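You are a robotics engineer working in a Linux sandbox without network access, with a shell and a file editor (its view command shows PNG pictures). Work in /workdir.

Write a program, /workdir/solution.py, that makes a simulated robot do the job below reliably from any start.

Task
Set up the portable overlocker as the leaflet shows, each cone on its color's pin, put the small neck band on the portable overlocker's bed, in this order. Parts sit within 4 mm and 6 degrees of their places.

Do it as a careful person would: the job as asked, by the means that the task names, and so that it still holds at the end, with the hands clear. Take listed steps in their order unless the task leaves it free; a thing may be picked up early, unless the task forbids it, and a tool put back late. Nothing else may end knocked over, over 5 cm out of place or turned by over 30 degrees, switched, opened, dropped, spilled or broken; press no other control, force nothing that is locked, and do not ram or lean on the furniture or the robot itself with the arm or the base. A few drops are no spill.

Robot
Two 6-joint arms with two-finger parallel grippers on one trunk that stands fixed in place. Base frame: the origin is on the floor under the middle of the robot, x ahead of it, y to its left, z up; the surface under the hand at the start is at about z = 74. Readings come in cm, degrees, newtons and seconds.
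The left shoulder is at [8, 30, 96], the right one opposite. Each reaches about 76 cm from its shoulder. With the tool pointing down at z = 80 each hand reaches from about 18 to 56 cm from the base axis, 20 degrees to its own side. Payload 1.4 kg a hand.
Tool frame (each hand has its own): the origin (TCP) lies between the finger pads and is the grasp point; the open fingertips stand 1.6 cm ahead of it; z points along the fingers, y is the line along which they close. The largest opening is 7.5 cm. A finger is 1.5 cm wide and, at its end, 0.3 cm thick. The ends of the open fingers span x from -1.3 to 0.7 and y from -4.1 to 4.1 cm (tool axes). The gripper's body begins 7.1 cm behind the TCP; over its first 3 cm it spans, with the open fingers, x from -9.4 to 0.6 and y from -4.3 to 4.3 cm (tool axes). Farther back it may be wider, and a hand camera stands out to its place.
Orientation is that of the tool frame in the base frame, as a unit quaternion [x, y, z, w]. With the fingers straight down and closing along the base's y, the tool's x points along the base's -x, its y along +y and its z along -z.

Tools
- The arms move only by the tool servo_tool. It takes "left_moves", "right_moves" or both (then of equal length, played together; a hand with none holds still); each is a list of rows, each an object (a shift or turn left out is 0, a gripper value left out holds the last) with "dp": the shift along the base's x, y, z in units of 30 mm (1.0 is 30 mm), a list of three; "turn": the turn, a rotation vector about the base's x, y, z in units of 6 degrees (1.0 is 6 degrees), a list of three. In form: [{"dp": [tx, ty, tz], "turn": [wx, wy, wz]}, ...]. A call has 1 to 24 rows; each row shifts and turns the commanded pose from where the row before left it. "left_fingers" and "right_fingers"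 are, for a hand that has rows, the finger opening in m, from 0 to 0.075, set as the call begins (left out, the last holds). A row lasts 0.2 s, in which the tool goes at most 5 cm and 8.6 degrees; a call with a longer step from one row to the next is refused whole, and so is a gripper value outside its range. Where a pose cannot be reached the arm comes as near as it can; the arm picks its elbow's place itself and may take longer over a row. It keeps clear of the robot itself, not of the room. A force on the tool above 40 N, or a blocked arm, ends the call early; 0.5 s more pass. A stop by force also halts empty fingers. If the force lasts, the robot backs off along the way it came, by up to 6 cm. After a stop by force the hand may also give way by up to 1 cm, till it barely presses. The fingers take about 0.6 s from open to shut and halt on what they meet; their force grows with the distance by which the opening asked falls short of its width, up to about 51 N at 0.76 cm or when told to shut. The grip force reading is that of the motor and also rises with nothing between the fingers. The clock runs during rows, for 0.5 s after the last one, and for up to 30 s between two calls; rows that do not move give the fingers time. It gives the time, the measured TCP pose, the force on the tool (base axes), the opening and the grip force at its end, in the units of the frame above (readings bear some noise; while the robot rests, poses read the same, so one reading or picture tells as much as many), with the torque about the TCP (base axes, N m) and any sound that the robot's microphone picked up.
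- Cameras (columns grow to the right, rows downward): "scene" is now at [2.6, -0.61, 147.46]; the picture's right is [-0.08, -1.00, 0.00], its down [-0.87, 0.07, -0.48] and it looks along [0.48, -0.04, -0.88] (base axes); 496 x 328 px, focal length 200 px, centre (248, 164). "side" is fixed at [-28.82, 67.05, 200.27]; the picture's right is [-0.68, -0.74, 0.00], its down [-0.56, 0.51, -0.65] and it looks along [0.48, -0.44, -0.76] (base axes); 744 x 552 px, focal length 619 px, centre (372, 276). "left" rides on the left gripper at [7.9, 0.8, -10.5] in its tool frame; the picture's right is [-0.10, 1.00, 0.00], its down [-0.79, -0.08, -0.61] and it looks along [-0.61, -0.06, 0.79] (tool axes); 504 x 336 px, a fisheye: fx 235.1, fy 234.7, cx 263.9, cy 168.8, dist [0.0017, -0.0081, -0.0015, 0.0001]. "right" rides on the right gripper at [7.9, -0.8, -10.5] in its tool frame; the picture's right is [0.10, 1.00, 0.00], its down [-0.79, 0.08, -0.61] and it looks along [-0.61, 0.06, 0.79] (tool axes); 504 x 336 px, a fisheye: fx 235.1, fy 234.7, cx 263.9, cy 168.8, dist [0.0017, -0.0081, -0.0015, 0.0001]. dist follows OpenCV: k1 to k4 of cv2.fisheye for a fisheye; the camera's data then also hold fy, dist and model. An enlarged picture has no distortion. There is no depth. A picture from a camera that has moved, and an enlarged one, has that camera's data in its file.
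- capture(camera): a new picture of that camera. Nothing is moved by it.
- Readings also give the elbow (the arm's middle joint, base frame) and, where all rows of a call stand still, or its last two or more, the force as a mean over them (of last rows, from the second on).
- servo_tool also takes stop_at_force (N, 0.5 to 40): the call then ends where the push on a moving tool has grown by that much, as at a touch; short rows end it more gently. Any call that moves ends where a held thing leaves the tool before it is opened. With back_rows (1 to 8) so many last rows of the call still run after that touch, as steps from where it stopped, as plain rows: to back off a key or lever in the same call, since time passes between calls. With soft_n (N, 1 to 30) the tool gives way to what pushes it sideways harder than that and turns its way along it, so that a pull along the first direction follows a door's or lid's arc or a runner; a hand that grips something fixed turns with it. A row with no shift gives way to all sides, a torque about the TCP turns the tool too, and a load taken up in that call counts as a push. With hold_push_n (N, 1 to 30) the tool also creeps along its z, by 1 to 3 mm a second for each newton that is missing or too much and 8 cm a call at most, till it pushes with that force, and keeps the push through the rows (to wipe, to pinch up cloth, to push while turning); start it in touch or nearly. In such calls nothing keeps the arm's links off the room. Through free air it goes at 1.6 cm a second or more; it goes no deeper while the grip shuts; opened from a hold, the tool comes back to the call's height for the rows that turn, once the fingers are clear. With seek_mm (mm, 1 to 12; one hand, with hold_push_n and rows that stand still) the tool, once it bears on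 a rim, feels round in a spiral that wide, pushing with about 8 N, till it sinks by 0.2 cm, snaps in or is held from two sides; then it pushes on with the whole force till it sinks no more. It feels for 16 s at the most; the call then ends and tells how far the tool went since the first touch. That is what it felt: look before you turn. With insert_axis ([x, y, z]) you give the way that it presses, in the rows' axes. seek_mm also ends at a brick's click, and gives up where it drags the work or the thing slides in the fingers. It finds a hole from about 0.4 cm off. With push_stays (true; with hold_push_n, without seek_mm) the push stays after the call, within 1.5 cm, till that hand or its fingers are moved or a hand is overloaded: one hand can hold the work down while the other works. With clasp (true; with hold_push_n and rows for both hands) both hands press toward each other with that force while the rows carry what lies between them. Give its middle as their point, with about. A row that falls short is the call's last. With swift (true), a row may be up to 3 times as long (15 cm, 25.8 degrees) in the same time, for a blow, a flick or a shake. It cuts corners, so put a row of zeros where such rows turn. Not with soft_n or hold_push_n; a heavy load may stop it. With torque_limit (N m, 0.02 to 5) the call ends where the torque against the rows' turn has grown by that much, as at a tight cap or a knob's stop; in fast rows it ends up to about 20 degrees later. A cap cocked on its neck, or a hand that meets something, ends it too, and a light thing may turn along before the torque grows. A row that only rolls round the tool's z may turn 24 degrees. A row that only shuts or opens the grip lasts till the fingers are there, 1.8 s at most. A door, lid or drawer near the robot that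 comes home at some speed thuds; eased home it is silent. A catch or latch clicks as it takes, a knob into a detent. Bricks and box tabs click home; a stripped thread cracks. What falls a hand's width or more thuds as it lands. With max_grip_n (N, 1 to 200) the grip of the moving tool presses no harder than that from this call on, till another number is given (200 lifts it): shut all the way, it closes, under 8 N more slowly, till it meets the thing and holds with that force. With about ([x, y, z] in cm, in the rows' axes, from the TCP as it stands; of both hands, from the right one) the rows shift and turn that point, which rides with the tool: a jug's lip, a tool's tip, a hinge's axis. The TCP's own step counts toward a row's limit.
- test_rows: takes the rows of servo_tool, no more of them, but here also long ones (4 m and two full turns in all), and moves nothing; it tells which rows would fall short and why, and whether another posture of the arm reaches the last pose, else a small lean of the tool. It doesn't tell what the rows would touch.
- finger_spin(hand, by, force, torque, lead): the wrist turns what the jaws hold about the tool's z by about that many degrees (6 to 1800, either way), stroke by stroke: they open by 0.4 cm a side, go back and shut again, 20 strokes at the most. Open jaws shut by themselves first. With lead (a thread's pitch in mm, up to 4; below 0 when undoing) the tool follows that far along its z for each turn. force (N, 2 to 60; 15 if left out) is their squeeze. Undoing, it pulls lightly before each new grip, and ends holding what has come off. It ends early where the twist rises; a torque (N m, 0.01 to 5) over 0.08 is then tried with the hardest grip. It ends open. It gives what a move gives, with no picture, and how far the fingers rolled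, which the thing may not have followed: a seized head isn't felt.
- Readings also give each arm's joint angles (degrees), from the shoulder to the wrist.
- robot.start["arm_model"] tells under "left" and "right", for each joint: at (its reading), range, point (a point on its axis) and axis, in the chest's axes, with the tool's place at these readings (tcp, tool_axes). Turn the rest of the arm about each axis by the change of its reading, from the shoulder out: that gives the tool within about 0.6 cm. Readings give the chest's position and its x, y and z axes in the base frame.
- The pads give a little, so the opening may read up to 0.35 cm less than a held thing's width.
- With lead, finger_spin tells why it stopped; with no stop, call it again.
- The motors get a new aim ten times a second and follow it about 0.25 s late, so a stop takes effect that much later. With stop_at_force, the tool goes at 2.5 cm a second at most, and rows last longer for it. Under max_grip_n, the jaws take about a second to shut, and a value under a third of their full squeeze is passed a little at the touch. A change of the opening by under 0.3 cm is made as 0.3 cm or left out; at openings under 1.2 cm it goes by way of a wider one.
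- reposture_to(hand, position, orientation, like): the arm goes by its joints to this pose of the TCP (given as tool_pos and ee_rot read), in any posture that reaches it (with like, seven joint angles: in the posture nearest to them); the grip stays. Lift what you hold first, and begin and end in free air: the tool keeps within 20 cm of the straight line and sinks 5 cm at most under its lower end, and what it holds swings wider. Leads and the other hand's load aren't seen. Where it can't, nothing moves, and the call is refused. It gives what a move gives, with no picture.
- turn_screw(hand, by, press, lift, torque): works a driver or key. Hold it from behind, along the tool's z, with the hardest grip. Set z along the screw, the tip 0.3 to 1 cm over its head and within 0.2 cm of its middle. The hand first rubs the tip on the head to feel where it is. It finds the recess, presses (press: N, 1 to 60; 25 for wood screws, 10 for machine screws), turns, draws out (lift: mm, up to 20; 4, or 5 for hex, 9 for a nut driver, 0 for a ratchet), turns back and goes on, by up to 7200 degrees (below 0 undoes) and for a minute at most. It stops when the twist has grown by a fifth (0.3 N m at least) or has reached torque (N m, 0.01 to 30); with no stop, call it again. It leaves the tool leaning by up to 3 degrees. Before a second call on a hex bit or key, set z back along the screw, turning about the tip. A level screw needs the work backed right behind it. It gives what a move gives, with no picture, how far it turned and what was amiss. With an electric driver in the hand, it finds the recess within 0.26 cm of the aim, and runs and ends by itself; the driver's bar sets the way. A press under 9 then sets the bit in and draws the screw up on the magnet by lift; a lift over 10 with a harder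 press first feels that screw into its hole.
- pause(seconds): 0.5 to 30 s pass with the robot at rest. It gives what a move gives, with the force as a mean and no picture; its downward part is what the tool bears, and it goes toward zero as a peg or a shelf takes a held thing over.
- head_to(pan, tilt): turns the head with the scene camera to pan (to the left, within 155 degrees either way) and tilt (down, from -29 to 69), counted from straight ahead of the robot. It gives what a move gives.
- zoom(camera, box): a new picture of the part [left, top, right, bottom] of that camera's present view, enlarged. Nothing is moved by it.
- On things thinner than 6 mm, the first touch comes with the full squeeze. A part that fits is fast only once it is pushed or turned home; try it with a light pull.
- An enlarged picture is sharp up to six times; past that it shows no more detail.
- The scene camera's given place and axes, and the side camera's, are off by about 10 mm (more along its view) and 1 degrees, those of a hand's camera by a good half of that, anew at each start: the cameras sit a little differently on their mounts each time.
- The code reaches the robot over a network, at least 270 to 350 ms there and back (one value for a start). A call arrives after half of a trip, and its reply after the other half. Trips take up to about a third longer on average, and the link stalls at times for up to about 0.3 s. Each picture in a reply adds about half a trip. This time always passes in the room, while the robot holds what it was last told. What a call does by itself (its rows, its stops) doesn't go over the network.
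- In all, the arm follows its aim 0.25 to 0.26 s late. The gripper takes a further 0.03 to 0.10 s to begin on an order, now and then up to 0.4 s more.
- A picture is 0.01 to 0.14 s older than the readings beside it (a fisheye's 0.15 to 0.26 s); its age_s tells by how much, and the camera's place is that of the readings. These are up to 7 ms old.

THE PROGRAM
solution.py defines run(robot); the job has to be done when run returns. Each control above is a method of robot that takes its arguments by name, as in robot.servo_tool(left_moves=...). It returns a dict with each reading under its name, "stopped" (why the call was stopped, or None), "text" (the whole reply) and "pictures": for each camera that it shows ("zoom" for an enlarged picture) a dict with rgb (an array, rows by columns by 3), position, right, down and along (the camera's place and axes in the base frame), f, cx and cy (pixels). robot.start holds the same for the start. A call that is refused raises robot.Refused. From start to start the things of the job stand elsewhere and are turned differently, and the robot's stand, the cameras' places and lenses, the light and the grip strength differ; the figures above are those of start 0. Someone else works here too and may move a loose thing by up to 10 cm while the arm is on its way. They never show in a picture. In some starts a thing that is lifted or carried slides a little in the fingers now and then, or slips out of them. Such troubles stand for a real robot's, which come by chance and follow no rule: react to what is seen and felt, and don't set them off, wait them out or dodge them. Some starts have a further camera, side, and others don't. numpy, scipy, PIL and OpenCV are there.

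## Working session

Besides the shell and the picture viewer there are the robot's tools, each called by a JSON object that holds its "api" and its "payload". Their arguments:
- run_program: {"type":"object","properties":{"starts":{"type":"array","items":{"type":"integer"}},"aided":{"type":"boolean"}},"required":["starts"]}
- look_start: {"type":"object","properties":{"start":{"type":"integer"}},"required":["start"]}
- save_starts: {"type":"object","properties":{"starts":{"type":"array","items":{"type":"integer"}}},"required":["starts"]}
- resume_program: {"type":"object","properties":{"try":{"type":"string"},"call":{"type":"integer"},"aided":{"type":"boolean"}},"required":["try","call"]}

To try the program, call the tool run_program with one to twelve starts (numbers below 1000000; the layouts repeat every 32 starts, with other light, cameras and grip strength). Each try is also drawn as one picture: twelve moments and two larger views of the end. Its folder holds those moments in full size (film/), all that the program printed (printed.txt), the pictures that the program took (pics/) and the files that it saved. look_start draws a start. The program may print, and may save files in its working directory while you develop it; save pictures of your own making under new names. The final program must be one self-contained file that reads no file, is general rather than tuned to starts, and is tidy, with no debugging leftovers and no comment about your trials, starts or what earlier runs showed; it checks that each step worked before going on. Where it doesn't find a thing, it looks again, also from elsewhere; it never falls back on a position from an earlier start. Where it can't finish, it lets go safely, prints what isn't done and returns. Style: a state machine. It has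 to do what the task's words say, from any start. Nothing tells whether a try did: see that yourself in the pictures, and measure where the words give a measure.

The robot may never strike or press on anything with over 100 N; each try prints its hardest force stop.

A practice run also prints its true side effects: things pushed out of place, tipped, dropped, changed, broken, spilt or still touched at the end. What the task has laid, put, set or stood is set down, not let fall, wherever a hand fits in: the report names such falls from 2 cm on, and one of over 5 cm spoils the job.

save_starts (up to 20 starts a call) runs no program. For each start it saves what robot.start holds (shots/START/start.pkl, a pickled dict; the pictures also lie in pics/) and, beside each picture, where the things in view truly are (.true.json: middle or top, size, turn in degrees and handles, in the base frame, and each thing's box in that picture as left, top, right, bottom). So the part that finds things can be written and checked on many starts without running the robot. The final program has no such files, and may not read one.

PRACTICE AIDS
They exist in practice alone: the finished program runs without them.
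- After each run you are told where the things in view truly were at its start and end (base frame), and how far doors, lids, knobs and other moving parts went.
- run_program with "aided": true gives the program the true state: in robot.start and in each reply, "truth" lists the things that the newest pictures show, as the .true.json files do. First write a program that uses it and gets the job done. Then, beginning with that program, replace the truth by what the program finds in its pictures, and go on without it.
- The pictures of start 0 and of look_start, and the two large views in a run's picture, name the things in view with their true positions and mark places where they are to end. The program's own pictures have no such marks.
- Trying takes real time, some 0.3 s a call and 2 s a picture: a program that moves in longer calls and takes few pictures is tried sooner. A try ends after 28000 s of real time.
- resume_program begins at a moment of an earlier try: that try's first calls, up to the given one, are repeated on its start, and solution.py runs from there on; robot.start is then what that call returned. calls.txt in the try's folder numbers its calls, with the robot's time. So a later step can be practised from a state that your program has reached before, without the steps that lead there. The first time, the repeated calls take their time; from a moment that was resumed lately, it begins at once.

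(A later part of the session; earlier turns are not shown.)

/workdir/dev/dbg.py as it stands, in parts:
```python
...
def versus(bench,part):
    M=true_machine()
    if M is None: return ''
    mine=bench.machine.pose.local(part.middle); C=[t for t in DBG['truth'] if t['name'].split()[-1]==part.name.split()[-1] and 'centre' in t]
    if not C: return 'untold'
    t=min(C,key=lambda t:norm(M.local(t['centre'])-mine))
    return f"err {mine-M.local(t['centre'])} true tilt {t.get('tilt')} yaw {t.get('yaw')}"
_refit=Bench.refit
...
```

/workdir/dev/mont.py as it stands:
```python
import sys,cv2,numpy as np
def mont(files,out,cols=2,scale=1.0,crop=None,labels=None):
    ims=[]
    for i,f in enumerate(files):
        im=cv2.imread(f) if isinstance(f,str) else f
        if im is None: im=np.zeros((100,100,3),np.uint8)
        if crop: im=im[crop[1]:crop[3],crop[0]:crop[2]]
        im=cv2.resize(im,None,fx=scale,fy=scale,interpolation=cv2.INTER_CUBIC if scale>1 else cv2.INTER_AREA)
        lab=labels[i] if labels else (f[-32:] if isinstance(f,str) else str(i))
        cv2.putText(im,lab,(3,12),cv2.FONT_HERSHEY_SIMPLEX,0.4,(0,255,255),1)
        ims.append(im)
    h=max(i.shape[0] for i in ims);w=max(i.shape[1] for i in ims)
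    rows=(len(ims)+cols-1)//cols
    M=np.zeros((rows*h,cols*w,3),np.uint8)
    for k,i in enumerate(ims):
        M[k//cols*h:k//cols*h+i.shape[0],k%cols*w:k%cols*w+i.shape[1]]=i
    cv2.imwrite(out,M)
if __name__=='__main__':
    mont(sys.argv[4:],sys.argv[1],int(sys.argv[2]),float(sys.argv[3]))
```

{"api": "run_program", "payload": {"starts": [124,125,126,127,128,129], "aided": true}}

```text
start 124: the program ran to its end; ended at 1059 s after 609 calls; force stops 0; side effects: none; picture: runs/057_start124/film.png
truly, at the start (base frame, cm): cone holder middle [22.6, 38.7, 76.5], turned 90.0 degrees; thread cone middle [60.8, 35.0, 76.3], turned 83.0 degrees; cone holder middle [22.5, 30.1, 76.5], turned 90.0 degrees; thread cone middle [37.6, 38.9, 80.4], turned 90.0 degrees; cone holder middle [28.9, 42.8, 76.4], turned -86.0 degrees; thread cone middle [47.7, 39.9, 80.4], turned -130.0 degrees; cone holder middle [29.5, 30.1, 76.5], turned 90.0 degrees; thread cone middle [37.5, 29.9, 80.4], turned 90.0 degrees; thread tree middle [49.0, -35.2, 89.0], turned 2.0 degrees; bed extension middle [48.6, -20.2, 78.4], turned -88.0 degrees; trim catcher middle [48.9, -28.4, 76.8], turned 2.0 degrees; small neck band middle [26.5, -24.3, 74.2], its own corners [[23.0, -32.2, 74.1], [29.6, -32.3, 74.1], [29.9, -32.2, 74.2], [23.3, -32.2, 74.3]], 55% lying open; portable overlocker's bed top [26.7, 1.7, 83.5], turned 0.0 degrees; fittings board middle [48.8, -27.4, 76.0], turned -88.0 degrees; grey cardigan middle [49.5, 55.9, 76.8], its own corners (two of the hem, then the upper outer ends) [[50.3, 63.3, 74.3], [56.5, 48.0, 74.3], [49.4, 50.4, 74.5], [43.8, 56.1, 74.2]], the middle of its top edge [55.3, 58.6, 74.2], 16% lying open; orange shorts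 middle [47.5, -49.5, 78.2], its own corners (two of the hem, then the upper outer ends) [[42.7, -46.7, 74.1], [46.1, -55.1, 74.1], [51.3, -51.9, 74.4], [51.2, -47.0, 74.1]], the middle of its top edge [54.9, -47.5, 74.2], 19% lying open
truly, at the end (base frame, cm): cone holder middle [25.6, 18.7, 79.2], turned 0.0 degrees; thread cone middle [25.7, 18.5, 83.5], turned 1.0 degrees; cone holder middle [32.6, 18.7, 79.2], turned 106.0 degrees; thread cone middle [32.6, 18.6, 83.5], turned 50.0 degrees; cone holder middle [43.0, 18.7, 79.2], turned -131.0 degrees; thread cone middle [43.0, 18.6, 83.5], turned -159.0 degrees; cone holder middle [50.0, 18.7, 79.2], turned 96.0 degrees; thread cone middle [50.0, 18.6, 83.5], turned 76.0 degrees; thread tree middle [37.7, 18.7, 91.7], turned -1.0 degrees; bed extension middle [24.6, 1.7, 79.8], turned 0.0 degrees; trim catcher middle [47.4, -11.2, 77.2], turned 180.0 degrees; small neck band middle [24.8, 0.9, 84.0], its own corners [[22.9, -7.3, 83.6], [29.4, -6.2, 83.6], [28.0, -6.7, 83.8], [21.4, -7.0, 83.7]], 58% lying open; portable overlocker's bed top [26.7, 1.7, 83.5], turned 0.0 degrees
all done
real 868s, cpu 149s, 609 calls, 423 MB

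start 125: the program ran to its end; ended at 1142 s after 640 calls; force stops 0; side effects: none; picture: runs/057_start125/film.png
truly, at the start (base frame, cm): cone holder middle [32.5, 37.8, 76.5], turned 90.0 degrees; thread cone middle [56.5, 29.0, 80.4], turned 90.0 degrees; cone holder middle [32.5, 29.2, 76.5], turned 90.0 degrees; thread cone middle [47.5, 38.0, 80.4], turned 90.0 degrees; cone holder middle [36.2, 46.9, 75.7], turned -145.0 degrees; thread cone middle [66.3, 36.9, 79.6], turned -130.0 degrees; cone holder middle [39.5, 29.2, 76.5], turned 90.0 degrees; thread cone middle [47.5, 29.0, 80.4], turned 90.0 degrees; thread tree middle [56.4, -35.4, 89.0], turned -6.0 degrees; bed extension middle [57.9, -20.5, 78.4], turned -96.0 degrees; trim catcher middle [57.1, -28.6, 76.8], turned -6.0 degrees; small neck band middle [36.5, -24.3, 74.2], its own corners [[33.0, -32.2, 74.1], [39.6, -32.3, 74.1], [39.9, -32.2, 74.2], [33.3, -32.2, 74.3]], 55% lying open; portable overlocker's bed top [36.7, 1.7, 83.5], turned 0.0 degrees; fittings board middle [57.2, -27.7, 76.0], turned -96.0 degrees; orange shorts middle [57.5, -49.5, 78.2], its own corners (two of the hem, then the upper outer ends) [[52.7, -46.7, 74.1], [56.1, -55.1, 74.1], [61.3, -51.9, 74.4], [61.2, -47.0, 74.1]], the middle of its top edge [64.9, -47.5, 74.2], 19% lying open; cone board middle [45.0, 33.5, 75.1], turned -90.0 degrees
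truly, at the end (base frame, cm): cone holder middle [35.6, 18.7, 79.2], turned 54.0 degrees; thread cone middle [35.7, 18.6, 83.5], turned 70.0 degrees; cone holder middle [42.6, 18.7, 79.2], turned 70.0 degrees; thread cone middle [42.7, 18.6, 83.5], turned 60.0 degrees; cone holder middle [52.9, 18.7, 79.2], turned -176.0 degrees; thread cone middle [53.0, 18.6, 83.5], turned -157.0 degrees; cone holder middle [60.0, 18.7, 79.2], turned 76.0 degrees; thread cone middle [60.1, 18.5, 83.5], turned 80.0 degrees; thread tree middle [48.3, 18.9, 91.7], turned 0.0 degrees; bed extension middle [34.5, 1.8, 79.8], turned 0.0 degrees; trim catcher middle [57.4, -11.2, 77.2], turned 0.0 degrees; small neck band middle [35.9, 1.4, 84.0], its own corners [[33.2, -6.7, 83.6], [39.7, -5.7, 83.6], [38.8, -6.5, 83.7], [32.2, -6.5, 83.7]], 52% lying open; portable overlocker's bed top [36.7, 1.7, 83.5], turned 0.0 degrees
setback: the right arm did not arrive
setback: the grasp missed the thread tree
all done
real 916s, cpu 171s, 640 calls, 422 MB

start 126: the program ran to its end; ended at 1047 s after 582 calls; force stops 0; side effects: none; picture: runs/057_start126/film.png
truly, at the start (base frame, cm): cone holder middle [27.5, 32.8, 76.5], turned 90.0 degrees; thread cone middle [51.1, 31.2, 80.4], turned -120.0 degrees; cone holder middle [27.5, 24.2, 76.5], turned 90.0 degrees; thread cone middle [42.5, 33.0, 80.4], turned 90.0 degrees; cone holder middle [34.1, 41.9, 75.7], turned -151.0 degrees; thread cone middle [60.0, 34.7, 79.6], turned -59.0 degrees; cone holder middle [34.5, 24.2, 76.5], turned 90.0 degrees; thread cone middle [42.5, 24.0, 80.4], turned 90.0 degrees; thread tree middle [51.5, -42.3, 89.0], turned 1.0 degrees; bed extension middle [51.2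, -27.3, 78.4], turned -89.0 degrees; trim catcher middle [51.3, -35.5, 76.8], turned 1.0 degrees; small neck band middle [31.5, -29.3, 74.2], its own corners [[28.0, -37.2, 74.1], [34.6, -37.3, 74.1], [34.9, -37.2, 74.2], [28.3, -37.2, 74.3]], 55% lying open; portable overlocker's bed top [31.7, -3.3, 83.5], turned 0.0 degrees; cone board middle [40.0, 28.5, 75.1], turned -90.0 degrees; fittings board middle [51.3, -34.5, 76.0], turned -89.0 degrees; grey cardigan middle [54.5, 50.9, 76.8], its own corners (two of the hem, then the upper outer ends) [[55.3, 58.3, 74.3], [61.5, 43.0, 74.3], [54.4, 45.4, 74.5], [48.8, 51.1, 74.2]], the middle of its top edge [60.3, 53.6, 74.2], 16% lying open
truly, at the end (base frame, cm): cone holder middle [37.4, 13.7, 79.2], turned 52.0 degrees; thread cone middle [30.7, 13.5, 83.5], turned -155.0 degrees; cone holder middle [30.6, 13.7, 79.2], turned 94.0 degrees; thread cone middle [37.4, 13.8, 83.5], turned 54.0 degrees; cone holder middle [48.0, 13.7, 79.2], turned -173.0 degrees; thread cone middle [47.9, 13.8, 83.5], turned -86.0 degrees; cone holder middle [55.0, 13.7, 79.2], turned 89.0 degrees; thread cone middle [55.2, 13.6, 83.5], turned 86.0 degrees; thread tree middle [42.7, 13.7, 91.7], turned 1.0 degrees; bed extension middle [29.5, -3.3, 79.8], turned 0.0 degrees; trim catcher middle [52.2, -16.2, 77.2], turned 0.0 degrees; small neck band middle [32.7, -3.6, 83.8], its own corners [[38.8, 2.2, 83.6], [32.7, 4.9, 83.6], [32.7, 4.7, 83.8], [38.7, 2.5, 83.7]], 54% lying open; portable overlocker's bed top [31.7, -3.3, 83.5], turned 0.0 degrees
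setback: the left arm did not arrive
all done
real 858s, cpu 130s, 582 calls, 427 MB

start 127: the program ran to its end; ended at 1054 s after 582 calls; force stops 0; side effects: ps fittings tipped; picture: runs/057_start127/film.png
truly, at the start (base frame, cm): cone holder middle [32.6, 28.0, 76.5], turned 90.0 degrees; thread cone middle [60.1, 19.0, 80.4], turned -146.0 degrees; cone holder middle [32.6, 19.4, 76.5], turned 90.0 degrees; thread cone middle [49.2, 30.3, 80.4], turned 104.0 degrees; cone holder middle [39.6, 28.0, 76.5], turned 90.0 degrees; thread cone middle [56.6, 28.1, 80.4], turned 90.0 degrees; cone holder middle [39.6, 19.4, 76.5], turned 90.0 degrees; thread cone middle [47.6, 19.1, 80.4], turned 90.0 degrees; thread tree middle [56.4, -47.2, 89.0], turned -5.0 degrees; bed extension middle [58.7, -32.6, 78.4], turned -95.0 degrees; trim catcher middle [56.9, -40.5, 76.8], turned -5.0 degrees; small neck band middle [36.5, -34.3, 74.2], its own corners [[33.0, -42.2, 74.1], [39.6, -42.3, 74.1], [39.9, -42.2, 74.2], [33.3, -42.2, 74.3]], 55% lying open; portable overlocker's bed top [36.7, -8.3, 83.5], turned 0.0 degrees; cone board middle [45.1, 23.6, 75.1], turned -90.0 degrees; grey cardigan middle [59.5, 45.9, 76.8], its own corners (two of the hem, then the upper outer ends) [[60.3, 53.3, 74.3], [66.5, 38.0, 74.3], [59.4, 40.4, 74.5], [53.8, 46.1, 74.2]], the middle of its top edge [65.3, 48.6, 74.2], 16% lying open; orange shorts middle [57.5, -59.5, 78.2], its own corners (two of the hem, then the upper outer ends) [[52.7, -56.7, 74.1], [56.1, -65.1, 74.1], [61.3, -61.9, 74.4], [61.2, -57.0, 74.1]], the middle of its top edge [64.9, -57.5, 74.2], 19% lying open
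truly, at the end (base frame, cm): cone holder middle [35.5, 8.6, 79.2], turned 96.0 degrees; thread cone middle [35.5, 8.6, 83.5], turned -134.0 degrees; cone holder middle [42.5, 8.7, 79.2], turned 103.0 degrees; thread cone middle [42.7, 8.7, 83.5], turned 92.0 degrees; cone holder middle [60.0, 8.7, 79.2], turned 69.0 degrees; thread cone middle [52.8, 8.6, 83.5], turned 53.0 degrees; cone holder middle [52.9, 8.6, 79.2], turned 65.0 degrees; thread cone middle [60.1, 8.6, 83.5], turned 86.0 degrees; thread tree middle [62.7, -44.3, 76.4], turned 7.0 degrees; bed extension middle [34.5, -8.3, 79.8], turned 0.0 degrees; trim catcher middle [57.2, -21.0, 77.7], turned -1.0 degrees; small neck band middle [36.5, -34.3, 74.2], its own corners [[33.0, -42.2, 74.1], [39.6, -42.3, 74.1], [39.9, -42.2, 74.2], [33.3, -42.2, 74.3]], 55% lying open; portable overlocker's bed top [36.7, -8.3, 83.5], turned 0.0 degrees
setback: the right arm did not arrive
setback: the right arm did not arrive
setback: the right arm did not arrive
setback: the right arm did not arrive
setback: the right arm did not arrive
setback: the right arm did not arrive
setback: the right arm did not arrive
not done: thread tree, neck band
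real 844s, cpu 138s, 582 calls, 421 MB

start 128: the program ran to its end; ended at 1027 s after 587 calls; force stops 0; side effects: none; picture: runs/057_start128/film.png
truly, at the start (base frame, cm): cone holder middle [27.5, 32.8, 76.5], turned 90.0 degrees; thread cone middle [51.5, 24.0, 80.4], turned 90.0 degrees; cone holder middle [27.5, 24.2, 76.5], turned 90.0 degrees; thread cone middle [42.5, 33.0, 80.4], turned 90.0 degrees; cone holder middle [25.2, 41.8, 75.7], turned 60.0 degrees; thread cone middle [56.0, 32.2, 80.4], turned -167.0 degrees; cone holder middle [34.5, 24.2, 76.5], turned 90.0 degrees; thread cone middle [42.5, 24.0, 80.4], turned 90.0 degrees; thread tree middle [52.1, -41.1, 89.0], turned 4.0 degrees; bed extension middle [51.0, -26.2, 78.4], turned -86.0 degrees; trim catcher middle [51.6, -34.4, 76.8], turned 4.0 degrees; small neck band middle [31.5, -29.3, 74.2], its own corners [[28.0, -37.2, 74.1], [34.6, -37.3, 74.1], [34.9, -37.2, 74.2], [28.3, -37.2, 74.3]], 55% lying open; portable overlocker's bed top [31.7, -3.3, 83.5], turned 0.0 degrees; cone board middle [40.0, 28.5, 75.1], turned -90.0 degrees; fittings board middle [51.5, -33.4, 76.0], turned -86.0 degrees; grey cardigan middle [54.5, 50.9, 76.8], its own corners (two of the hem, then the upper outer ends) [[55.3, 58.3, 74.3], [61.5, 43.0, 74.3], [54.4, 45.4, 74.5], [48.8, 51.1, 74.2]], the middle of its top edge [60.3, 53.6, 74.2], 16% lying open
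truly, at the end (base frame, cm): cone holder middle [37.5, 13.6, 79.2], turned 51.0 degrees; thread cone middle [30.6, 13.6, 83.5], turned 60.0 degrees; cone holder middle [48.0, 13.7, 79.2], turned 110.0 degrees; thread cone middle [37.5, 13.7, 83.5], turned 66.0 degrees; cone holder middle [30.5, 13.6, 79.2], turned -10.0 degrees; thread cone middle [48.1, 13.6, 83.5], turned 163.0 degrees; cone holder middle [55.0, 13.7, 79.2], turned 82.0 degrees; thread cone middle [55.2, 13.6, 83.5], turned 82.0 degrees; thread tree middle [42.7, 13.6, 91.7], turned 0.0 degrees; bed extension middle [29.5, -3.4, 79.8], turned 0.0 degrees; trim catcher middle [52.4, -16.2, 77.2], turned 0.0 degrees; small neck band middle [30.9, -3.8, 84.1], its own corners [[27.4, -11.5, 83.6], [34.1, -11.6, 83.6], [33.2, -11.8, 83.8], [26.6, -11.2, 83.7]], 49% lying open; portable overlocker's bed top [31.7, -3.3, 83.5], turned 0.0 degrees
all done
real 818s, cpu 141s, 587 calls, 420 MB

start 129: the program ran to its end; ended at 1056 s after 612 calls; force stops 0; side effects: none; picture: runs/057_start129/film.png
truly, at the start (base frame, cm): cone holder middle [22.5, 17.8, 76.5], turned 90.0 degrees; thread cone middle [47.0, 13.3, 80.4], turned -133.0 degrees; cone holder middle [22.5, 9.2, 76.5], turned 90.0 degrees; thread cone middle [37.5, 18.0, 80.4], turned 90.0 degrees; cone holder middle [20.5, 26.1, 75.7], turned -107.0 degrees; thread cone middle [57.5, 16.9, 79.6], turned 151.0 degrees; cone holder middle [29.5, 9.2, 76.5], turned 90.0 degrees; thread cone middle [37.5, 9.0, 80.4], turned 90.0 degrees; thread tree middle [49.3, -55.2, 89.0], turned 0.0 degrees; bed extension middle [49.3, -40.2, 78.4], turned -90.0 degrees; trim catcher middle [49.3, -48.4, 76.8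], turned 0.0 degrees; small neck band middle [26.5, -44.3, 74.2], its own corners [[23.0, -52.2, 74.1], [29.6, -52.3, 74.1], [29.9, -52.2, 74.2], [23.3, -52.2, 74.3]], 55% lying open; portable overlocker's bed top [26.7, -18.3, 83.5], turned 0.0 degrees; grey cardigan middle [49.5, 35.9, 76.8], its own corners (two of the hem, then the upper outer ends) [[50.3, 43.3, 74.3], [56.5, 28.0, 74.3], [49.4, 30.4, 74.5], [43.8, 36.1, 74.2]], the middle of its top edge [55.3, 38.6, 74.2], 16% lying open; fittings board middle [49.3, -47.4, 76.0], turned -90.0 degrees; cone board middle [35.0, 13.5, 75.1], turned -90.0 degrees
truly, at the end (base frame, cm): cone holder middle [32.5, -1.4, 79.2], turned 125.0 degrees; thread cone middle [25.5, -1.6, 83.5], turned -168.0 degrees; cone holder middle [43.0, -1.3, 79.2], turned -170.0 degrees; thread cone middle [32.5, -1.3, 83.5], turned 60.0 degrees; cone holder middle [25.5, -1.3, 79.2], turned -137.0 degrees; thread cone middle [42.9, -1.5, 83.5], turned 121.0 degrees; cone holder middle [50.0, -1.3, 79.2], turned 116.0 degrees; thread cone middle [50.1, -1.3, 83.5], turned 95.0 degrees; thread tree middle [37.8, -1.3, 91.7], turned 1.0 degrees; bed extension middle [24.5, -18.4, 79.8], turned 0.0 degrees; trim catcher middle [47.5, -31.2, 77.2], turned -180.0 degrees; small neck band middle [25.0, -18.0, 83.7], its own corners [[27.2, -9.7, 83.6], [20.7, -10.6, 83.5], [20.7, -10.9, 83.7], [27.1, -9.7, 83.8]], 55% lying open; portable overlocker's bed top [26.7, -18.3, 83.5], turned 0.0 degrees
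all done
real 916s, cpu 179s, 612 calls, 420 MB
```

```bash
cd /workdir && dev/sm 057; dev/lg 057_start127 | awk -F'[[|]' '($2>=40 && $2<=150)' | cut -c1-130
```

```text
## 057_start124 all done real 868s, cpu 149s, 609 calls, 423 MB 
[408] == PLAN yellow cone 5.4 left w5.3 [55.65 35.84 77.48] 0.2(t14 h-6) 0.3(t17 h3) via [24.35 54.1 76.98] 60/96 
[477] == PLAN thread tree 4.3 right w1.4 [ 51.01 -35.17 74.65] 0.4(t60 h1) 0.8(t60 h0) via [ 34. -20. 82.8] 0/0 air 
## 057_start125 all done real 916s, cpu 171s, 640 calls, 422 MB 
[69] STOPPED stopped in row 6 (right hand): the held thing left the tool
[69] MISS joints [16.56 32.15 77.11 53.38 3.5 18. ] path [[11, 55, 53, 53, 6, 18], [12, 51, 58, 54, 7, 23], [22, 11, 101, 52, -1, 
[69] !! SETBACK the right arm did not arrive
[149] == PLAN trim catcher 2.1 right w0.25 [ 57.75 -27.84 73.52] 0.3(t11 h-10) 0.3(t10 h-30) via [ 41.53 -40.94 74. ] 150/0 
[152] == PLAN trim catcher 2.1 right w0.25 [ 56.87 -27.54 74.74] 0.3(t11 h-9) 0.3(t10 h-30) via [ 34.53 -43.94 74. ] 150/0 
[578] !! SETBACK the grasp missed the thread tree
## 057_start126 all done real 858s, cpu 130s, 582 calls, 427 MB 
[305] STOPPED stopped in row 8 (left hand): the held thing left the tool
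[305] MISS joints [-10.6 -2.79 96.94 65.64 -1.55 1.92] path [[-10, 18, 112, 30, -2, 2], [-10, 6, 109, 45, -2, 2], [-10, -4, 96, 68
[305] !! SETBACK the left arm did not arrive
## 057_start127 not done: thread tree, neck band real 844s, cpu 138s, 582 calls, 421 MB 
[111] == PLAN trim catcher 2.0 right w0.25 [ 58.55 -39.86 74.27] 0.3(t10 h-6) 0.3(t10 h-30) via [ 35.65 -47.72 74. ] 150/0 
[517] !! SETBACK the right arm did not arrive
[521] == PLAN thread tree 6.0 right w1.45 [49.84 14.59 90.32] None 0.5(t83 h19) via [34. 16. 82.8] 150/0 air 
[522] !! SETBACK the right arm did not arrive
[524] !! SETBACK the right arm did not arrive
[526] !! SETBACK the right arm did not arrive
[575] !! SETBACK the right arm did not arrive
[577] !! SETBACK the right arm did not arrive
[579] STOPPED stopped in row 10 (right hand): the held thing left the tool
[579] MISS joints [-25.44 23.67 101.36 5.66 -53.48 -39.71] path [[5, 1, 94, 13, -37, -20], [-33, 26, 107, -10, -66, -34]] | stoppe
[579] !! SETBACK the right arm did not arrive
## 057_start128 all done real 818s, cpu 141s, 587 calls, 420 MB 
[103] == PLAN trim catcher 2.0 right w0.25 [ 52.78 -32.47 74.83] 0.2(t20 h4) 0.2(t20 h-30) via [ 34.63 -48.44 74. ] 150/0 
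[449] == PLAN thread tree 3.0 right w1.4 [ 53.56 -39.56 74.62] 0.2(t50 h4) 0.2(t50 h0) via [ 34. -20. 82.8] 0/0 air 
## 057_start129 all done real 916s, cpu 179s, 612 calls, 420 MB 
[461] == PLAN thread tree 2.7 right w1.4 [ 47.8 -55.53 74.82] 0.3(t40 h-1) 0.7(t40 h60) via [27. 4. 82.8] 60/0 air 
[41|94|85] mount left q0.99 [-0.21 0.38 -0.43 0.36 0.2 -0.05] [272.46 251.66 228. ]
[41|94|85] learn left q0.89 n368 [0.72 1.66 -0.65 -0.17 3.22 1.71]
[43|100|88] mount left q0.99 [-0.19 0.37 -0.46 0.33 0.15 -0.08] [247.13 233.32 214. ]
[43|100|88] learn left q0.88 n403 [0.5 0.28 -0.02 1.59 -0.12 -0.08]
[47|106|92] mount left q0.96 [-0.2 0.39 -0.45 0.36 0.21 -0.01] [221.03 206.81 190. ]
[47|106|92] learn left q0.85 n334 [-0.06 0.1 -0.11 0.27 -0.04 0.02]
[49|110|94] learn left q0.94 n457 [0.12 -0.12 0.09 -0.01 -0.03 -0.16]
[53|117|98] learn left q0.89 n442 [-0.12 -0.06 -0.11 -0.07 0.08 -0.1 ]
[57|124|102] learn left q0.85 n336 [0. -0.06 0.05 -0.2 -0.01 -0.08]
[58|128|104] == PLAN bed extension 2.4 right w5.5 [60.26 -31.86 74.38] 0.2(t20 h-4) 2.2(t20 h90) final 
[63|137|109] learn right q0.59 n82 [0.19 0.16 0.22 0.08 -0.25 0.02]
[63|137|109] refit bed extension q0.81 at [11.71 -41.64 0.86] t0.4 y-4.7 d0.60/0.9 err [0.73 -0.33 0.11] T 0 yaw -95.0
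[66|142|112] refit bed extension q0.91 at [11.54 -41.59 0.85] t0.7 y-4.7 d0.17/0.4 err [0.58 -0.31 0.1 ] T 0 yaw -95.0
[69|147|114] grip 5.44 of 5.5
[73|151|117] refit bed extension q0.83 at [11.28 -41.69 3.31] t0.8 y-4.6 d0.10/0.6 err [0.53 -0.37 0.16] T 1 yaw -95.0
[75|161|123] bring aside [-1.37 0.02 0.14] 2s
[78|162|126] refit bed extension q0.98 at [-14.4 -17.25 5.51] t0.8 y90.4 d0.10/0.9 err [-0.15 0.37 -0.04] T 0 yaw 0.0
[82|165|129] refit bed extension q0.91 at [-14.18 -17.57 5.54] t1.3 y90.4 d0.39/2.1 err [-0.06 0.02 -0.01] T 0 yaw 0.0
[88|171|133] refit bed extension q0.78 at [-13.11 -16.77 4.89] t0.8 y90.0 d0.12/1.0 err [-0.06 0.03 0.04] T 2 yaw 0.0
[93|185|139] lower F3 from [-0.01 0.02 1.71] h 1.40 [0.01 0.03] [-2. -0. 4.]
[98|188|142] refit bed extension q0.89 at [-13.02 -17. 2.19] t1.6 y90.0 d0.72/1.8 err [0.07 -0. 0.04] T 0 yaw 0.0
[103|194|145] refit bed extension q0.89 at [-13.08 -16.98 2.17] t0.8 y89.9 d0.07/1.0 err [0.07 -0. 0.02] T 0 yaw 0.0
[111|200|158] survey M [48.9 9.64 74. ] -0.0 lost [] heaps 3
[111|200|176] == PLAN trim catcher 2.0 right w0.25 [58.55 -39.86 74.27] 0.3(t10 h-6) 0.3(t10 h-30) via [35.65 -47.72 74. ] 150/0 
[116|226|183] refit trim catcher q0.97 at [9.32 -49.56 0.83] t0.7 y175.3 d0.67/0.3 err [0.11 -0.35 0.03] T 0 yaw -5.0
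[118|229|184] learn right q0.48 n83 [0.08 -0.05 -0.04 -0.1 -0. -0.03]
[118|229|184] refit trim catcher q0.96 at [9.4 -49.46 0.84] t0.7 y175.3 d0.13/0.3 err [0.18 -0.24 0.04] T 0 yaw -5.0
[120|234|186] grip 0.22 of 0.25
[124|238|189] refit trim catcher q0.91 at [9.37 -49.42 3.57] t0.6 y176.2 d0.09/0.7 err [0.16 -0.2 0.17] T 0 yaw -4.0
[128|248|196] refit trim catcher q0.87 at [-13.14 -57.2 3.26] t0.6 y150.3 d0.08/0.3 err [0.16 -0.42 0.26] T 1 yaw -30.0
[128|248|196] == SET_DOWN trim catcher
[134|263|203] lower F3 from [-0.03 -0.03 1.99] h 0.12 [-0.12 0.02] [-2. 2. 5.]
[144|273|213] survey M [48.9 9.64 74. ] -0.0 lost [] heaps 3
[144|273|215] == PLAN trim catcher 0.5 right w0.25 [35.74 -47.8 74.12] 0.3(t10 h-31) 0.3(t10 h-0) final 
[147|288|219] learn right q0.00 n28 
[147|288|219] refit trim catcher q0.95 at [-13.11 -57.46 0.16] t1.2 y149.7 d0.06/1.3 err [0.06 -0.49 0.16] T 0 yaw -30.0
```

View /workdir/runs/057_start127/film.png

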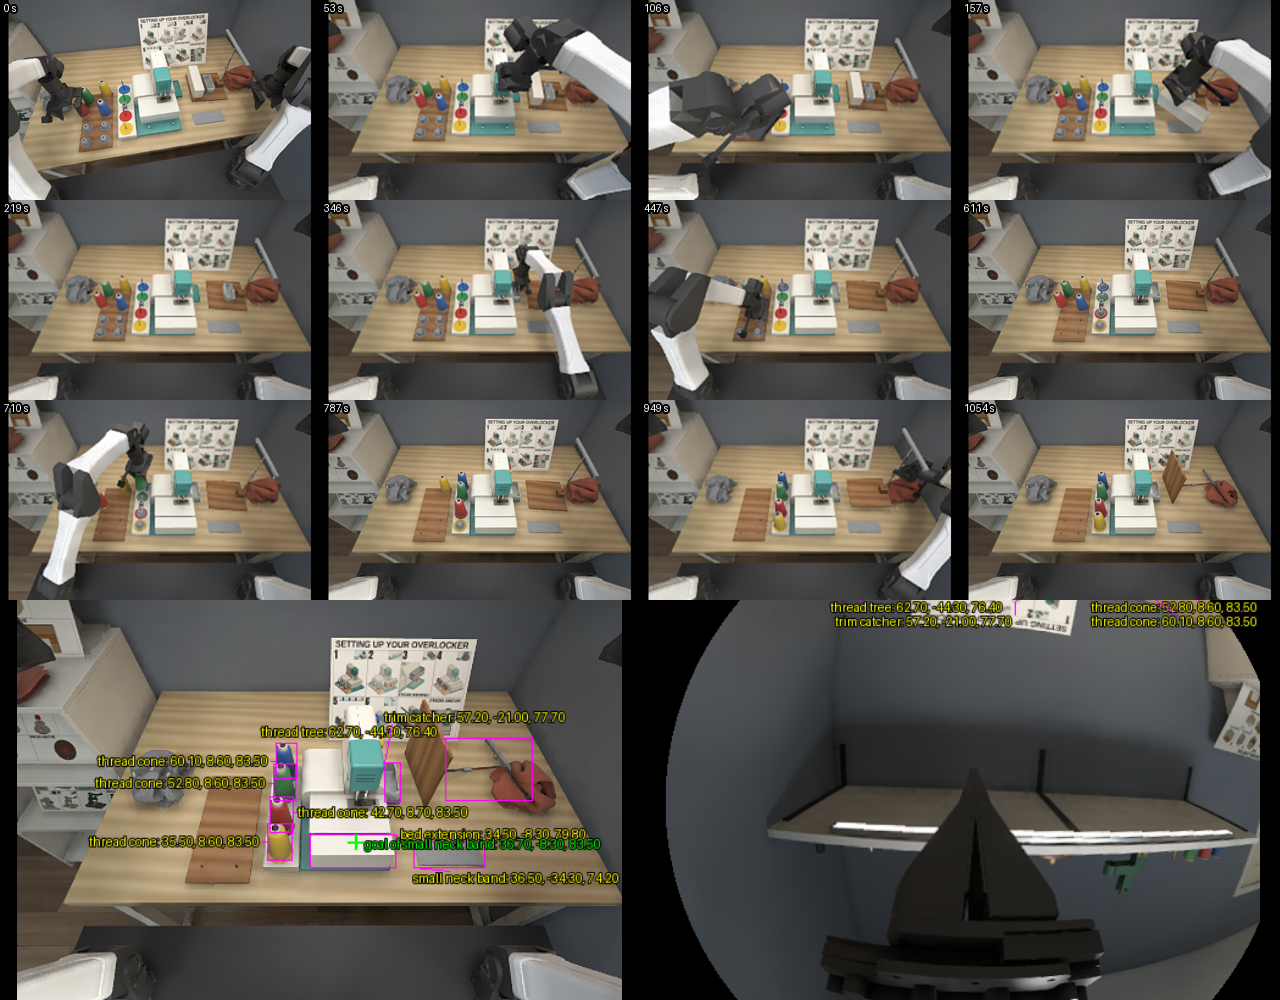

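```bash
cd /workdir && dev/lg 057_start127 | awk -F'[[|]' '($2>=150 && $2<=200)' | cut -c1-130; echo; awk -F'[[|]' '($2>=500)' runs/057_start127/log.txt | sed 's/  */ /g; s/true tilt/T/' | cut -c1-330
```

```text
[151|293|221] learn right q0.00 n11 
[151|293|222] refit trim catcher q0.92 at [-13.2 -57.58 0.27] t1.1 y149.6 d0.19/2.0 err [-0. -0.55 0.27] T 0 yaw -30.0
[153|298|223] grip 0.22 of 0.25
[157|302|226] learn right q0.00 n10 
[157|302|226] refit trim catcher q0.96 at [-13.19 -57.57 3.06] t1.1 y150.4 d0.15/0.9 err [0.11 -0.43 0.36] T 0 yaw -30.0
[158|309|233] bring aside [-0.85 -1.02 0.3 ] 1s
[159|309|234] learn right q0.46 n40 [-0.07 -0.03 -0.01 0. 0.05 -0.03]
[159|309|234] refit trim catcher q0.95 at [8.94 -30.82 4.07] t0.6 y179.4 d0.26/0.4 err [-0.08 -0.02 -0.03] T 1 yaw -1.0
[160|309|235] learn right q0.42 n40 [-0.01 -0.01 0.01 0.01 0.03 -0.03]
[161|309|236] refit trim catcher q0.77 at [9. -30.74 3.98] t0.9 y179.4 d0.15/0.8 err [-0.02 -0.06 -0.12] T 1 yaw -1.0
[166|316|240] refit trim catcher q0.81 at [9.53 -29.7 3.33] t0.3 y-179.5 d0.19/0.5 err [-0.08 0.01 -0.07] T 0 yaw 0.0
[170|328|245] lower F3 from [0.02 -0.09 1.27] h 0.75 [-0.02 0.01] [2. 0. 5.]
[172|329|247] learn right q0.56 n84 [-0.08 0.26 -0.14 -0. -0.04 0.03]
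[173|329|248] refit trim catcher q0.78 at [9.84 -29.57 3.74] t1.7 y179.5 d0.10/1.5 err [-0.08 -0.03 -0.16] T 1 yaw 0.0
[177|334|251] learn right q0.49 n60 [-0.03 -0.19 -0.08 -0.02 -0. 0.03]
[178|334|252] refit trim catcher q0.78 at [9.42 -29.88 3.05] t0.7 y180.0 d0.04/0.5 err [-0.06 0.03 -0.15] T 1 yaw 0.0
[181|344|257] lower F3 from [-0.02 -0.05 1.47] h -0.22 [-0.09 -0.11] [1. -1. 5.]
[186|350|260] learn right q0.43 n79 [-0.05 -0.02 -0.06 0. 0.04 0. ]
[187|350|261] refit trim catcher q0.84 at [9.92 -29.8 1.05] t0.5 y-179.8 d0.28/0.5 err [0.21 0.02 -0.15] T 0 yaw 0.0
[195|356|268] survey M [48.9 9.64 74. ] -0.0 lost [] heaps 3
[195|356|269] == PLAN holder 0.6 left w3.3 [40.99 29.07 74.46] 0.2(t30 h1) 0.3(t30 h-20) final 
[200|372|273] learn left q0.91 n380 [0.22 0.17 0.2 -0.42 -0.11 -0.09]
[200|372|273] refit holder q0.93 at [-8.07 19.34 0.85] t0.5 y-0.0 d0.43/0.4 err [0.02 0.04 0.05] T 0 yaw 90.0

[501|876|639] refit thread tree q0.90 at [ 8.9 -56.23 1.03] t1.5 y-4.2 d0.43/1.5 err [0.16 0.01 0.22] T 2 yaw -5.0
[501|876|639] == GRASP thread tree
[507|884|644] refit thread tree q0.91 at [ 8.85 -56.22 1.1 ] t1.7 y-4.2 d0.09/0.3 err [ 0.18 -0.02 0.3 ] T 2 yaw -5.0
[511|890|647] grip 1.41 of 1.45
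[515|894|653] refit thread tree q0.76 at [ 8.23 -57.24 5.89] t4.6 y-5.0 d0.37/1.4 err [ 0.08 -0.01 0.44] T 4 yaw -5.0
[515|894|653] == CARRY thread tree
[517|905|667] MISS joints [ 41.09 22.14 111.44 -49.23 -8.17 -2.57] path [[-36, 45, 69, 38, -71, -64], [-36, 45, 69, 38, -71, -64], [-36, 45, 69, 38, -71, -64], [-22, 28, 78, 35, -60, -54], [-22, 27, 79, 35, -60, -53], [13, -12, 98, 27, -34, -28], [34, 7, 80, 18, -25, -3], [38, 18, 99, -15, -17, -3], [40, 24, 110, -33, -12, -3], 
[517|905|667] !! SETBACK the right arm did not arrive
[517|905|667] == RECOVER thread tree
[521|909|675] learn right q0.00 n0 
[521|909|675] refit thread tree q0.50 at [ 0.94 4.94 16.32] t14.0 y0.2 d3.53/13.4 err [ 0.34 1.33 -1. ] T 34 yaw -7.0
[521|909|686] == PLAN thread tree 6.0 right w1.45 [49.84 14.59 90.32] None 0.5(t83 h19) via [34. 16. 82.8] 150/0 air 
[521|909|686] == CARRY thread tree
[522|924|705] MISS joints [ 75.95 27.26 106.09 -24.79 52.27 4.61] path [[41, 22, 112, -49, -8, -3], [41, 20, 110, -46, -8, -3], [41, 18, 107, -41, -8, -3], [76, 22, 107, -27, 56, -2], [76, 24, 109, -32, 56, -2], [76, 26, 111, -36, 56, -2]] |
[522|924|705] !! SETBACK the right arm did not arrive
[522|924|705] == RECOVER thread tree
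[523|926|708] == PUT_AWAY thread tree
[524|932|716] MISS joints [ 18.87 11.27 72.79 33.43 -12.88 -20.83] path [[76, 27, 106, -25, 52, 4], [76, 13, 100, -5, 52, 4], [76, 7, 71, 30, 52, 4], [-37, 18, 61, 49, -78, -54], [-37, 24, 89, 15, -78, -54], [-37, 38, 92, -2, -78, -54]] |
[524|932|716] !! SETBACK the right arm did not arrive
[524|932|716] == RECOVER thread tree
[525|933|718] == PUT_AWAY thread tree
[526|939|732] MISS joints [-37.96 38.75 89.77 12.6 -71.91 -66.74] path [[19, 11, 73, 33, -13, -21], [19, 5, 76, 36, -13, -21], [19, -3, 78, 42, -13, -21], [-37, 18, 112, -2, -78, -54], [-37, 30, 101, -3, -78, -54], [-37, 38, 92, -2, -78, -54]] |
[526|939|732] !! SETBACK the right arm did not arrive
[526|939|732] == RECOVER thread tree
[527|941|741] == PUT_AWAY thread tree
[531|945|753] refit thread tree q0.70 at [ 11.63 -59.88 6.42] t14.0 y-5.2 d2.91/10.8 err [ 0.37 0.07 -0.2 ] T 14 yaw -4.0
[538|953|761] refit thread tree q0.76 at [ 8.69 -56.55 5.27] t1.9 y-4.3 d0.48/1.1 err [0.15 0.11 0.16] T 1 yaw -3.0
[546|970|772] lower F3 from [ 0.01 -0.11 3.5 ] h 0.94 [0.22 0.17] [-2. 3. -0.]
[548|974|775] lower F6 from [0.22 0.17 0.95] h 0.12 [0.43 0.41] [-2. -2. 4.]
[550|978|776] == RECOVER thread tree
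[558|983|790] survey M [48.9 9.64 74. ] -0.0 lost [] heaps 3
[558|983|798] == PLAN thread tree 2.2 right w1.45 [ 55.34 -42.66 74.85] 0.6(t75 h36) 0.6(t76 h50) final 
[558|983|798] == APPROACH thread tree
[563|1009|806] refit thread tree q0.91 at [ 6.7 -52.29 1.01] t1.4 y166.0 d0.29/0.4 err [0.24 0.07 0.21] T 2 yaw -14.0
[563|1009|806] == GRASP thread tree
[567|1015|808] refit thread tree q0.85 at [ 6.62 -52.22 0.98] t1.7 y166.1 d0.11/0.4 err [0.25 0.15 0.17] T 2 yaw -14.0
[569|1019|810] grip 1.41 of 1.45
[573|1023|814] refit thread tree q0.74 at [ 5.88 -52.83 5.45] t4.3 y165.1 d0.41/1.5 err [0.19 0.22 0.41] T 4 yaw -15.0
[573|1023|814] == CARRY thread tree
[575|1034|821] MISS joints [ 40.86 21.64 111.79 -47.9 -10.39 -3.91] path [[-32, 27, 104, -3, -63, -37], [-32, 14, 97, 16, -63, -37], [-32, 9, 66, 52, -63, -37], [41, 2, 77, 21, -10, -3], [41, 8, 106, -14, -10, -3], [41, 23, 113, -36, -10, -3]] |
[575|1034|821] !! SETBACK the right arm did not arrive
[575|1034|821] == RECOVER thread tree
[576|1036|824] == PUT_AWAY thread tree
[577|1041|829] MISS joints [ 4.57 1.16 94.02 13.2 -37.32 -19.94] path [[41, 22, 112, -48, -10, -4], [41, 9, 110, -33, -10, -4], [41, -2, 96, -7, -10, -4], [-33, 2, 93, 28, -66, -34], [-33, 14, 105, 4, -66, -34], [-33, 26, 107, -10, -66, -34]] |
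[577|1041|829] !! SETBACK the right arm did not arrive
[577|1041|829] == RECOVER thread tree
[578|1042|831] == PUT_AWAY thread tree
[579|1045|836] STOPPED stopped in row 10 (right hand): the held thing left the tool; the commanded pose is now the measured one
[579|1045|836] MISS joints [-25.44 23.67 101.36 5.66 -53.48 -39.71] path [[5, 1, 94, 13, -37, -20], [-33, 26, 107, -10, -66, -34]] | stopped in row 10 (right hand): the held thing left the tool; the commanded pose is now the measured one
[579|1045|836] !! SETBACK the right arm did not arrive
[579|1045|836] == RECOVER thread tree
[581|1050|842] == GIVE_UP thread tree
```

```bash
cd /workdir && ls runs/057_start127/o05[01]*  runs/057_start127/o057*; python dev/mont.py tmp/m.png 3 0.42 runs/057_start127/o0507_tree0.jpg runs/057_start127/o0515_tree0.jpg runs/057_start127/o0521_tree0.jpg runs/057_start127/o0567_tree0.jpg runs/057_start127/o0573_tree0.jpg runs/057_start127/o0538_tree0.jpg; for r in runs/05[2-7]*/ runs/04[678]*/; do awk '/== GRASP thread tree/{f=1;n=0} f&&/refit thread tree/{n++; if(n<=2) printf "%s | ", substr($0,index($0,"q0."),200); if(n==2){print ""; f=0}}' $r/log.txt | sed 's/  */ /g; s/\[ /[/g; s/ d[0-9.\/]* err [^]]*\]//g; s/true tilt/T/g' | head -1 | sed "s|^|$(basename $r) |"; done
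```

```text
runs/057_start127/o0501_tree0.jpg
runs/057_start127/o0507_tree0.jpg
runs/057_start127/o0515_tree0.jpg
runs/057_start127/o0573_tree0.jpg
052_start116 q0.86 at [8.19 -53.86 1.02] t0.9 y-0.1 T 0 yaw 0.0 | q0.92 at [8.19 -53.87 6.23] t1.1 y-0.2 T 0 yaw 0.0 | 
052_start119 q0.82 at [8.27 -54.38 1.09] t1.2 y-2.0 T 2 yaw -1.0 | q0.86 at [8.04 -54.55 6.22] t1.5 y-2.6 T 2 yaw -2.0 | 
052_start120 q0.94 at [8.94 -54.16 0.89] t3.0 y4.0 T 2 yaw 4.0 | q0.95 at [8.85 -54.02 6.59] t2.7 y4.1 T 2 yaw 4.0 | 
052_start121 q0.83 at [7.55 -53.81 1.02] t1.2 y-4.3 T 1 yaw -3.0 | q0.83 at [7.07 -53.64 5.97] t2.1 y-4.2 T 2 yaw -3.0 | 
052_start122 q0.85 at [10.76 -56.37 0.96] t0.8 y-3.3 T 1 yaw -4.0 | q0.85 at [10.55 -56.58 6.18] t1.8 y-3.3 T 1 yaw -4.0 | 
052_start123 q0.69 at [11.15 -55.36 0.6 ] t4.0 y3.8 T 1 yaw 4.0 | q0.90 at [11.62 -55.03 6.11] t1.6 y4.1 T 1 yaw 4.0 | 
053_start121 q0.84 at [7.58 -53.77 1.03] t1.2 y-4.4 T 1 yaw -3.0 | q0.81 at [7.37 -53.47 6.01] t1.5 y-4.3 T 2 yaw -3.0 | 
055_start121 q0.78 at [7.45 -53.9 0.96] t1.2 y-3.2 T 1 yaw -3.0 | q0.81 at [7.16 -53.49 6.14] t1.9 y-3.2 T 2 yaw -3.0 | 
056_start121 q0.88 at [7.62 -53.73 1.04] t1.1 y-4.3 T 1 yaw -3.0 | q0.81 at [7.36 -53.5 6.01] t1.4 y-4.3 T 2 yaw -3.0 | 
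057_start124 q0.92 at [11.29 -54.77 1.11] t1.9 y2.0 T 1 yaw 2.0 | q0.77 at [10.98 -54.99 6.53] t2.4 y2.3 T 1 yaw 2.0 | 
057_start125 q0.74 at [8.71 -54.4 0.84] t1.1 y-5.6 T 1 yaw -6.0 | q0.94 at [8.65 -54.3 5.92] t0.8 y-5.6 T 1 yaw -6.0 | 
057_start126 q0.90 at [8.46 -56.28 1.13] t0.4 y1.3 T 1 yaw 4.0 | q0.86 at [8.66 -56.04 6.69] t0.9 y1.3 T 1 yaw 4.0 | 
057_start127 q0.91 at [8.85 -56.22 1.1 ] t1.7 y-4.2 T 2 yaw -5.0 | q0.76 at [8.23 -57.24 5.89] t4.6 y-5.0 T 4 yaw -5.0 | 
057_start128 q0.95 at [9.63 -55.34 1.14] t1.5 y4.8 T 1 yaw 4.0 | q0.89 at [9.57 -55.25 6.74] t1.2 y4.9 T 1 yaw 4.0 | 
057_start129 q0.79 at [11.55 -54.41 0.66] t3.0 y0.6 T 1 yaw 0.0 | q0.85 at [11.22 -54.49 6.4 ] t2.9 y0.6 T 1 yaw 0.0 | 
046_start100 q0.79 at [8.33 -54.31 1.22] t1.8 y-3.1 T 1 yaw -3.0 | q0.83 at [8.16 -54.13 6.78] t1.7 y-3.4 T 1 yaw -4.0 | 
046_start101 q0.69 at [8.37 -55.07 0.63] t4.1 y1.6 T 1 yaw 0.0 | q0.74 at [8.02 -55.19 6.64] t5.6 y3.0 T 2 yaw 1.0 | 
046_start102 q0.84 at [8.47 -53.49 1. ] t1.1 y-0.6 T 1 yaw 0.0 | q0.87 at [8.36 -53.57 6.15] t1.4 y-0.6 T 1 yaw 0.0 | 
046_start103 q0.82 at [10.02 -54.2 1.01] t1.3 y3.3 T 1 yaw 3.0 | q0.90 at [9.79 -54.24 6.18] t1.3 y3.2 T 1 yaw 3.0 | 
046_start104 q0.83 at [8.37 -53.61 0.95] t1.3 y0.4 T 2 yaw 0.0 | q0.89 at [8.06 -53.82 5.97] t2.0 y0.2 T 2 yaw -1.0 | 
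046_start108 q0.65 at [-37.78 -13.95 0.89] t1.2 y3.9 T 1 yaw 4.0 | q0.77 at [-37.73 -13.79 6.07] t1.4 y4.0 T 1 yaw 4.0 | 
047_start109 q0.60 at [9.26 -55.75 1.18] t1.4 y7.2 T 1 yaw 7.0 | q0.94 at [9.16 -56.06 6.36] t2.5 y7.1 T 2 yaw 7.0 | 
047_start111 q0.80 at [9.38 -54.34 1. ] t1.4 y172.7 T 1 yaw -7.0 | q0.85 at [9.02 -54.34 5.92] t1.6 y172.3 T 1 yaw -7.0 | 
047_start113 q0.73 at [8.89 -54.25 1.02] t1.3 y170.5 T 1 yaw -9.0 | q0.88 at [9.03 -54.39 6.24] t1.2 y170.6 T 1 yaw -9.0 | 
047_start114 q0.82 at [11.08 -53.36 0.93] t1.0 y0.3 T 1 yaw -1.0 | q0.83 at [11.09 -53.18 6.08] t0.5 y0.2 T 1 yaw -1.0 | 
048_start110 q0.78 at [9.66 -54.86 0.59] t2.5 y5.3 T 1 yaw 7.0 | q0.85 at [10.09 -54.61 6.44] t1.7 y4.9 T 1 yaw 7.0 | 
048_start112 q0.87 at [10.91 -56.34 1.13] t1.4 y-1.6 T 1 yaw -2.0 | q0.81 at [10.83 -56.41 6.3 ] t1.3 y-1.8 T 1 yaw -2.0 | 
048_start115 q0.90 at [11.52 -55.2 0.86] t1.6 y7.2 T 0 yaw 9.0 | q0.96 at [11.64 -55.14 6.59] t1.2 y7.1 T 1 yaw 9.0 | 
048_start116 q0.88 at [8.33 -53.66 1.12] t1.1 y-2.9 T 1 yaw -3.0 | q0.82 at [8.17 -53.65 6.13] t1.6 y-3.0 T 1 yaw -3.0 | 
048_start117 q0.75 at [7.51 -54.63 1.05] t1.0 y-3.0 T 1 yaw -3.0 | q0.81 at [7.34 -54.78 5.91] t2.3 y-3.1 T 2 yaw -3.0 | 
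048_start118 q0.62 at [7.8 -55.92 0.55] t1.4 y-2.2 T 1 yaw -1.0 | q0.76 at [7.38 -55.67 5.12] t0.9 y-1.7 T 1 yaw -2.0 | 
```

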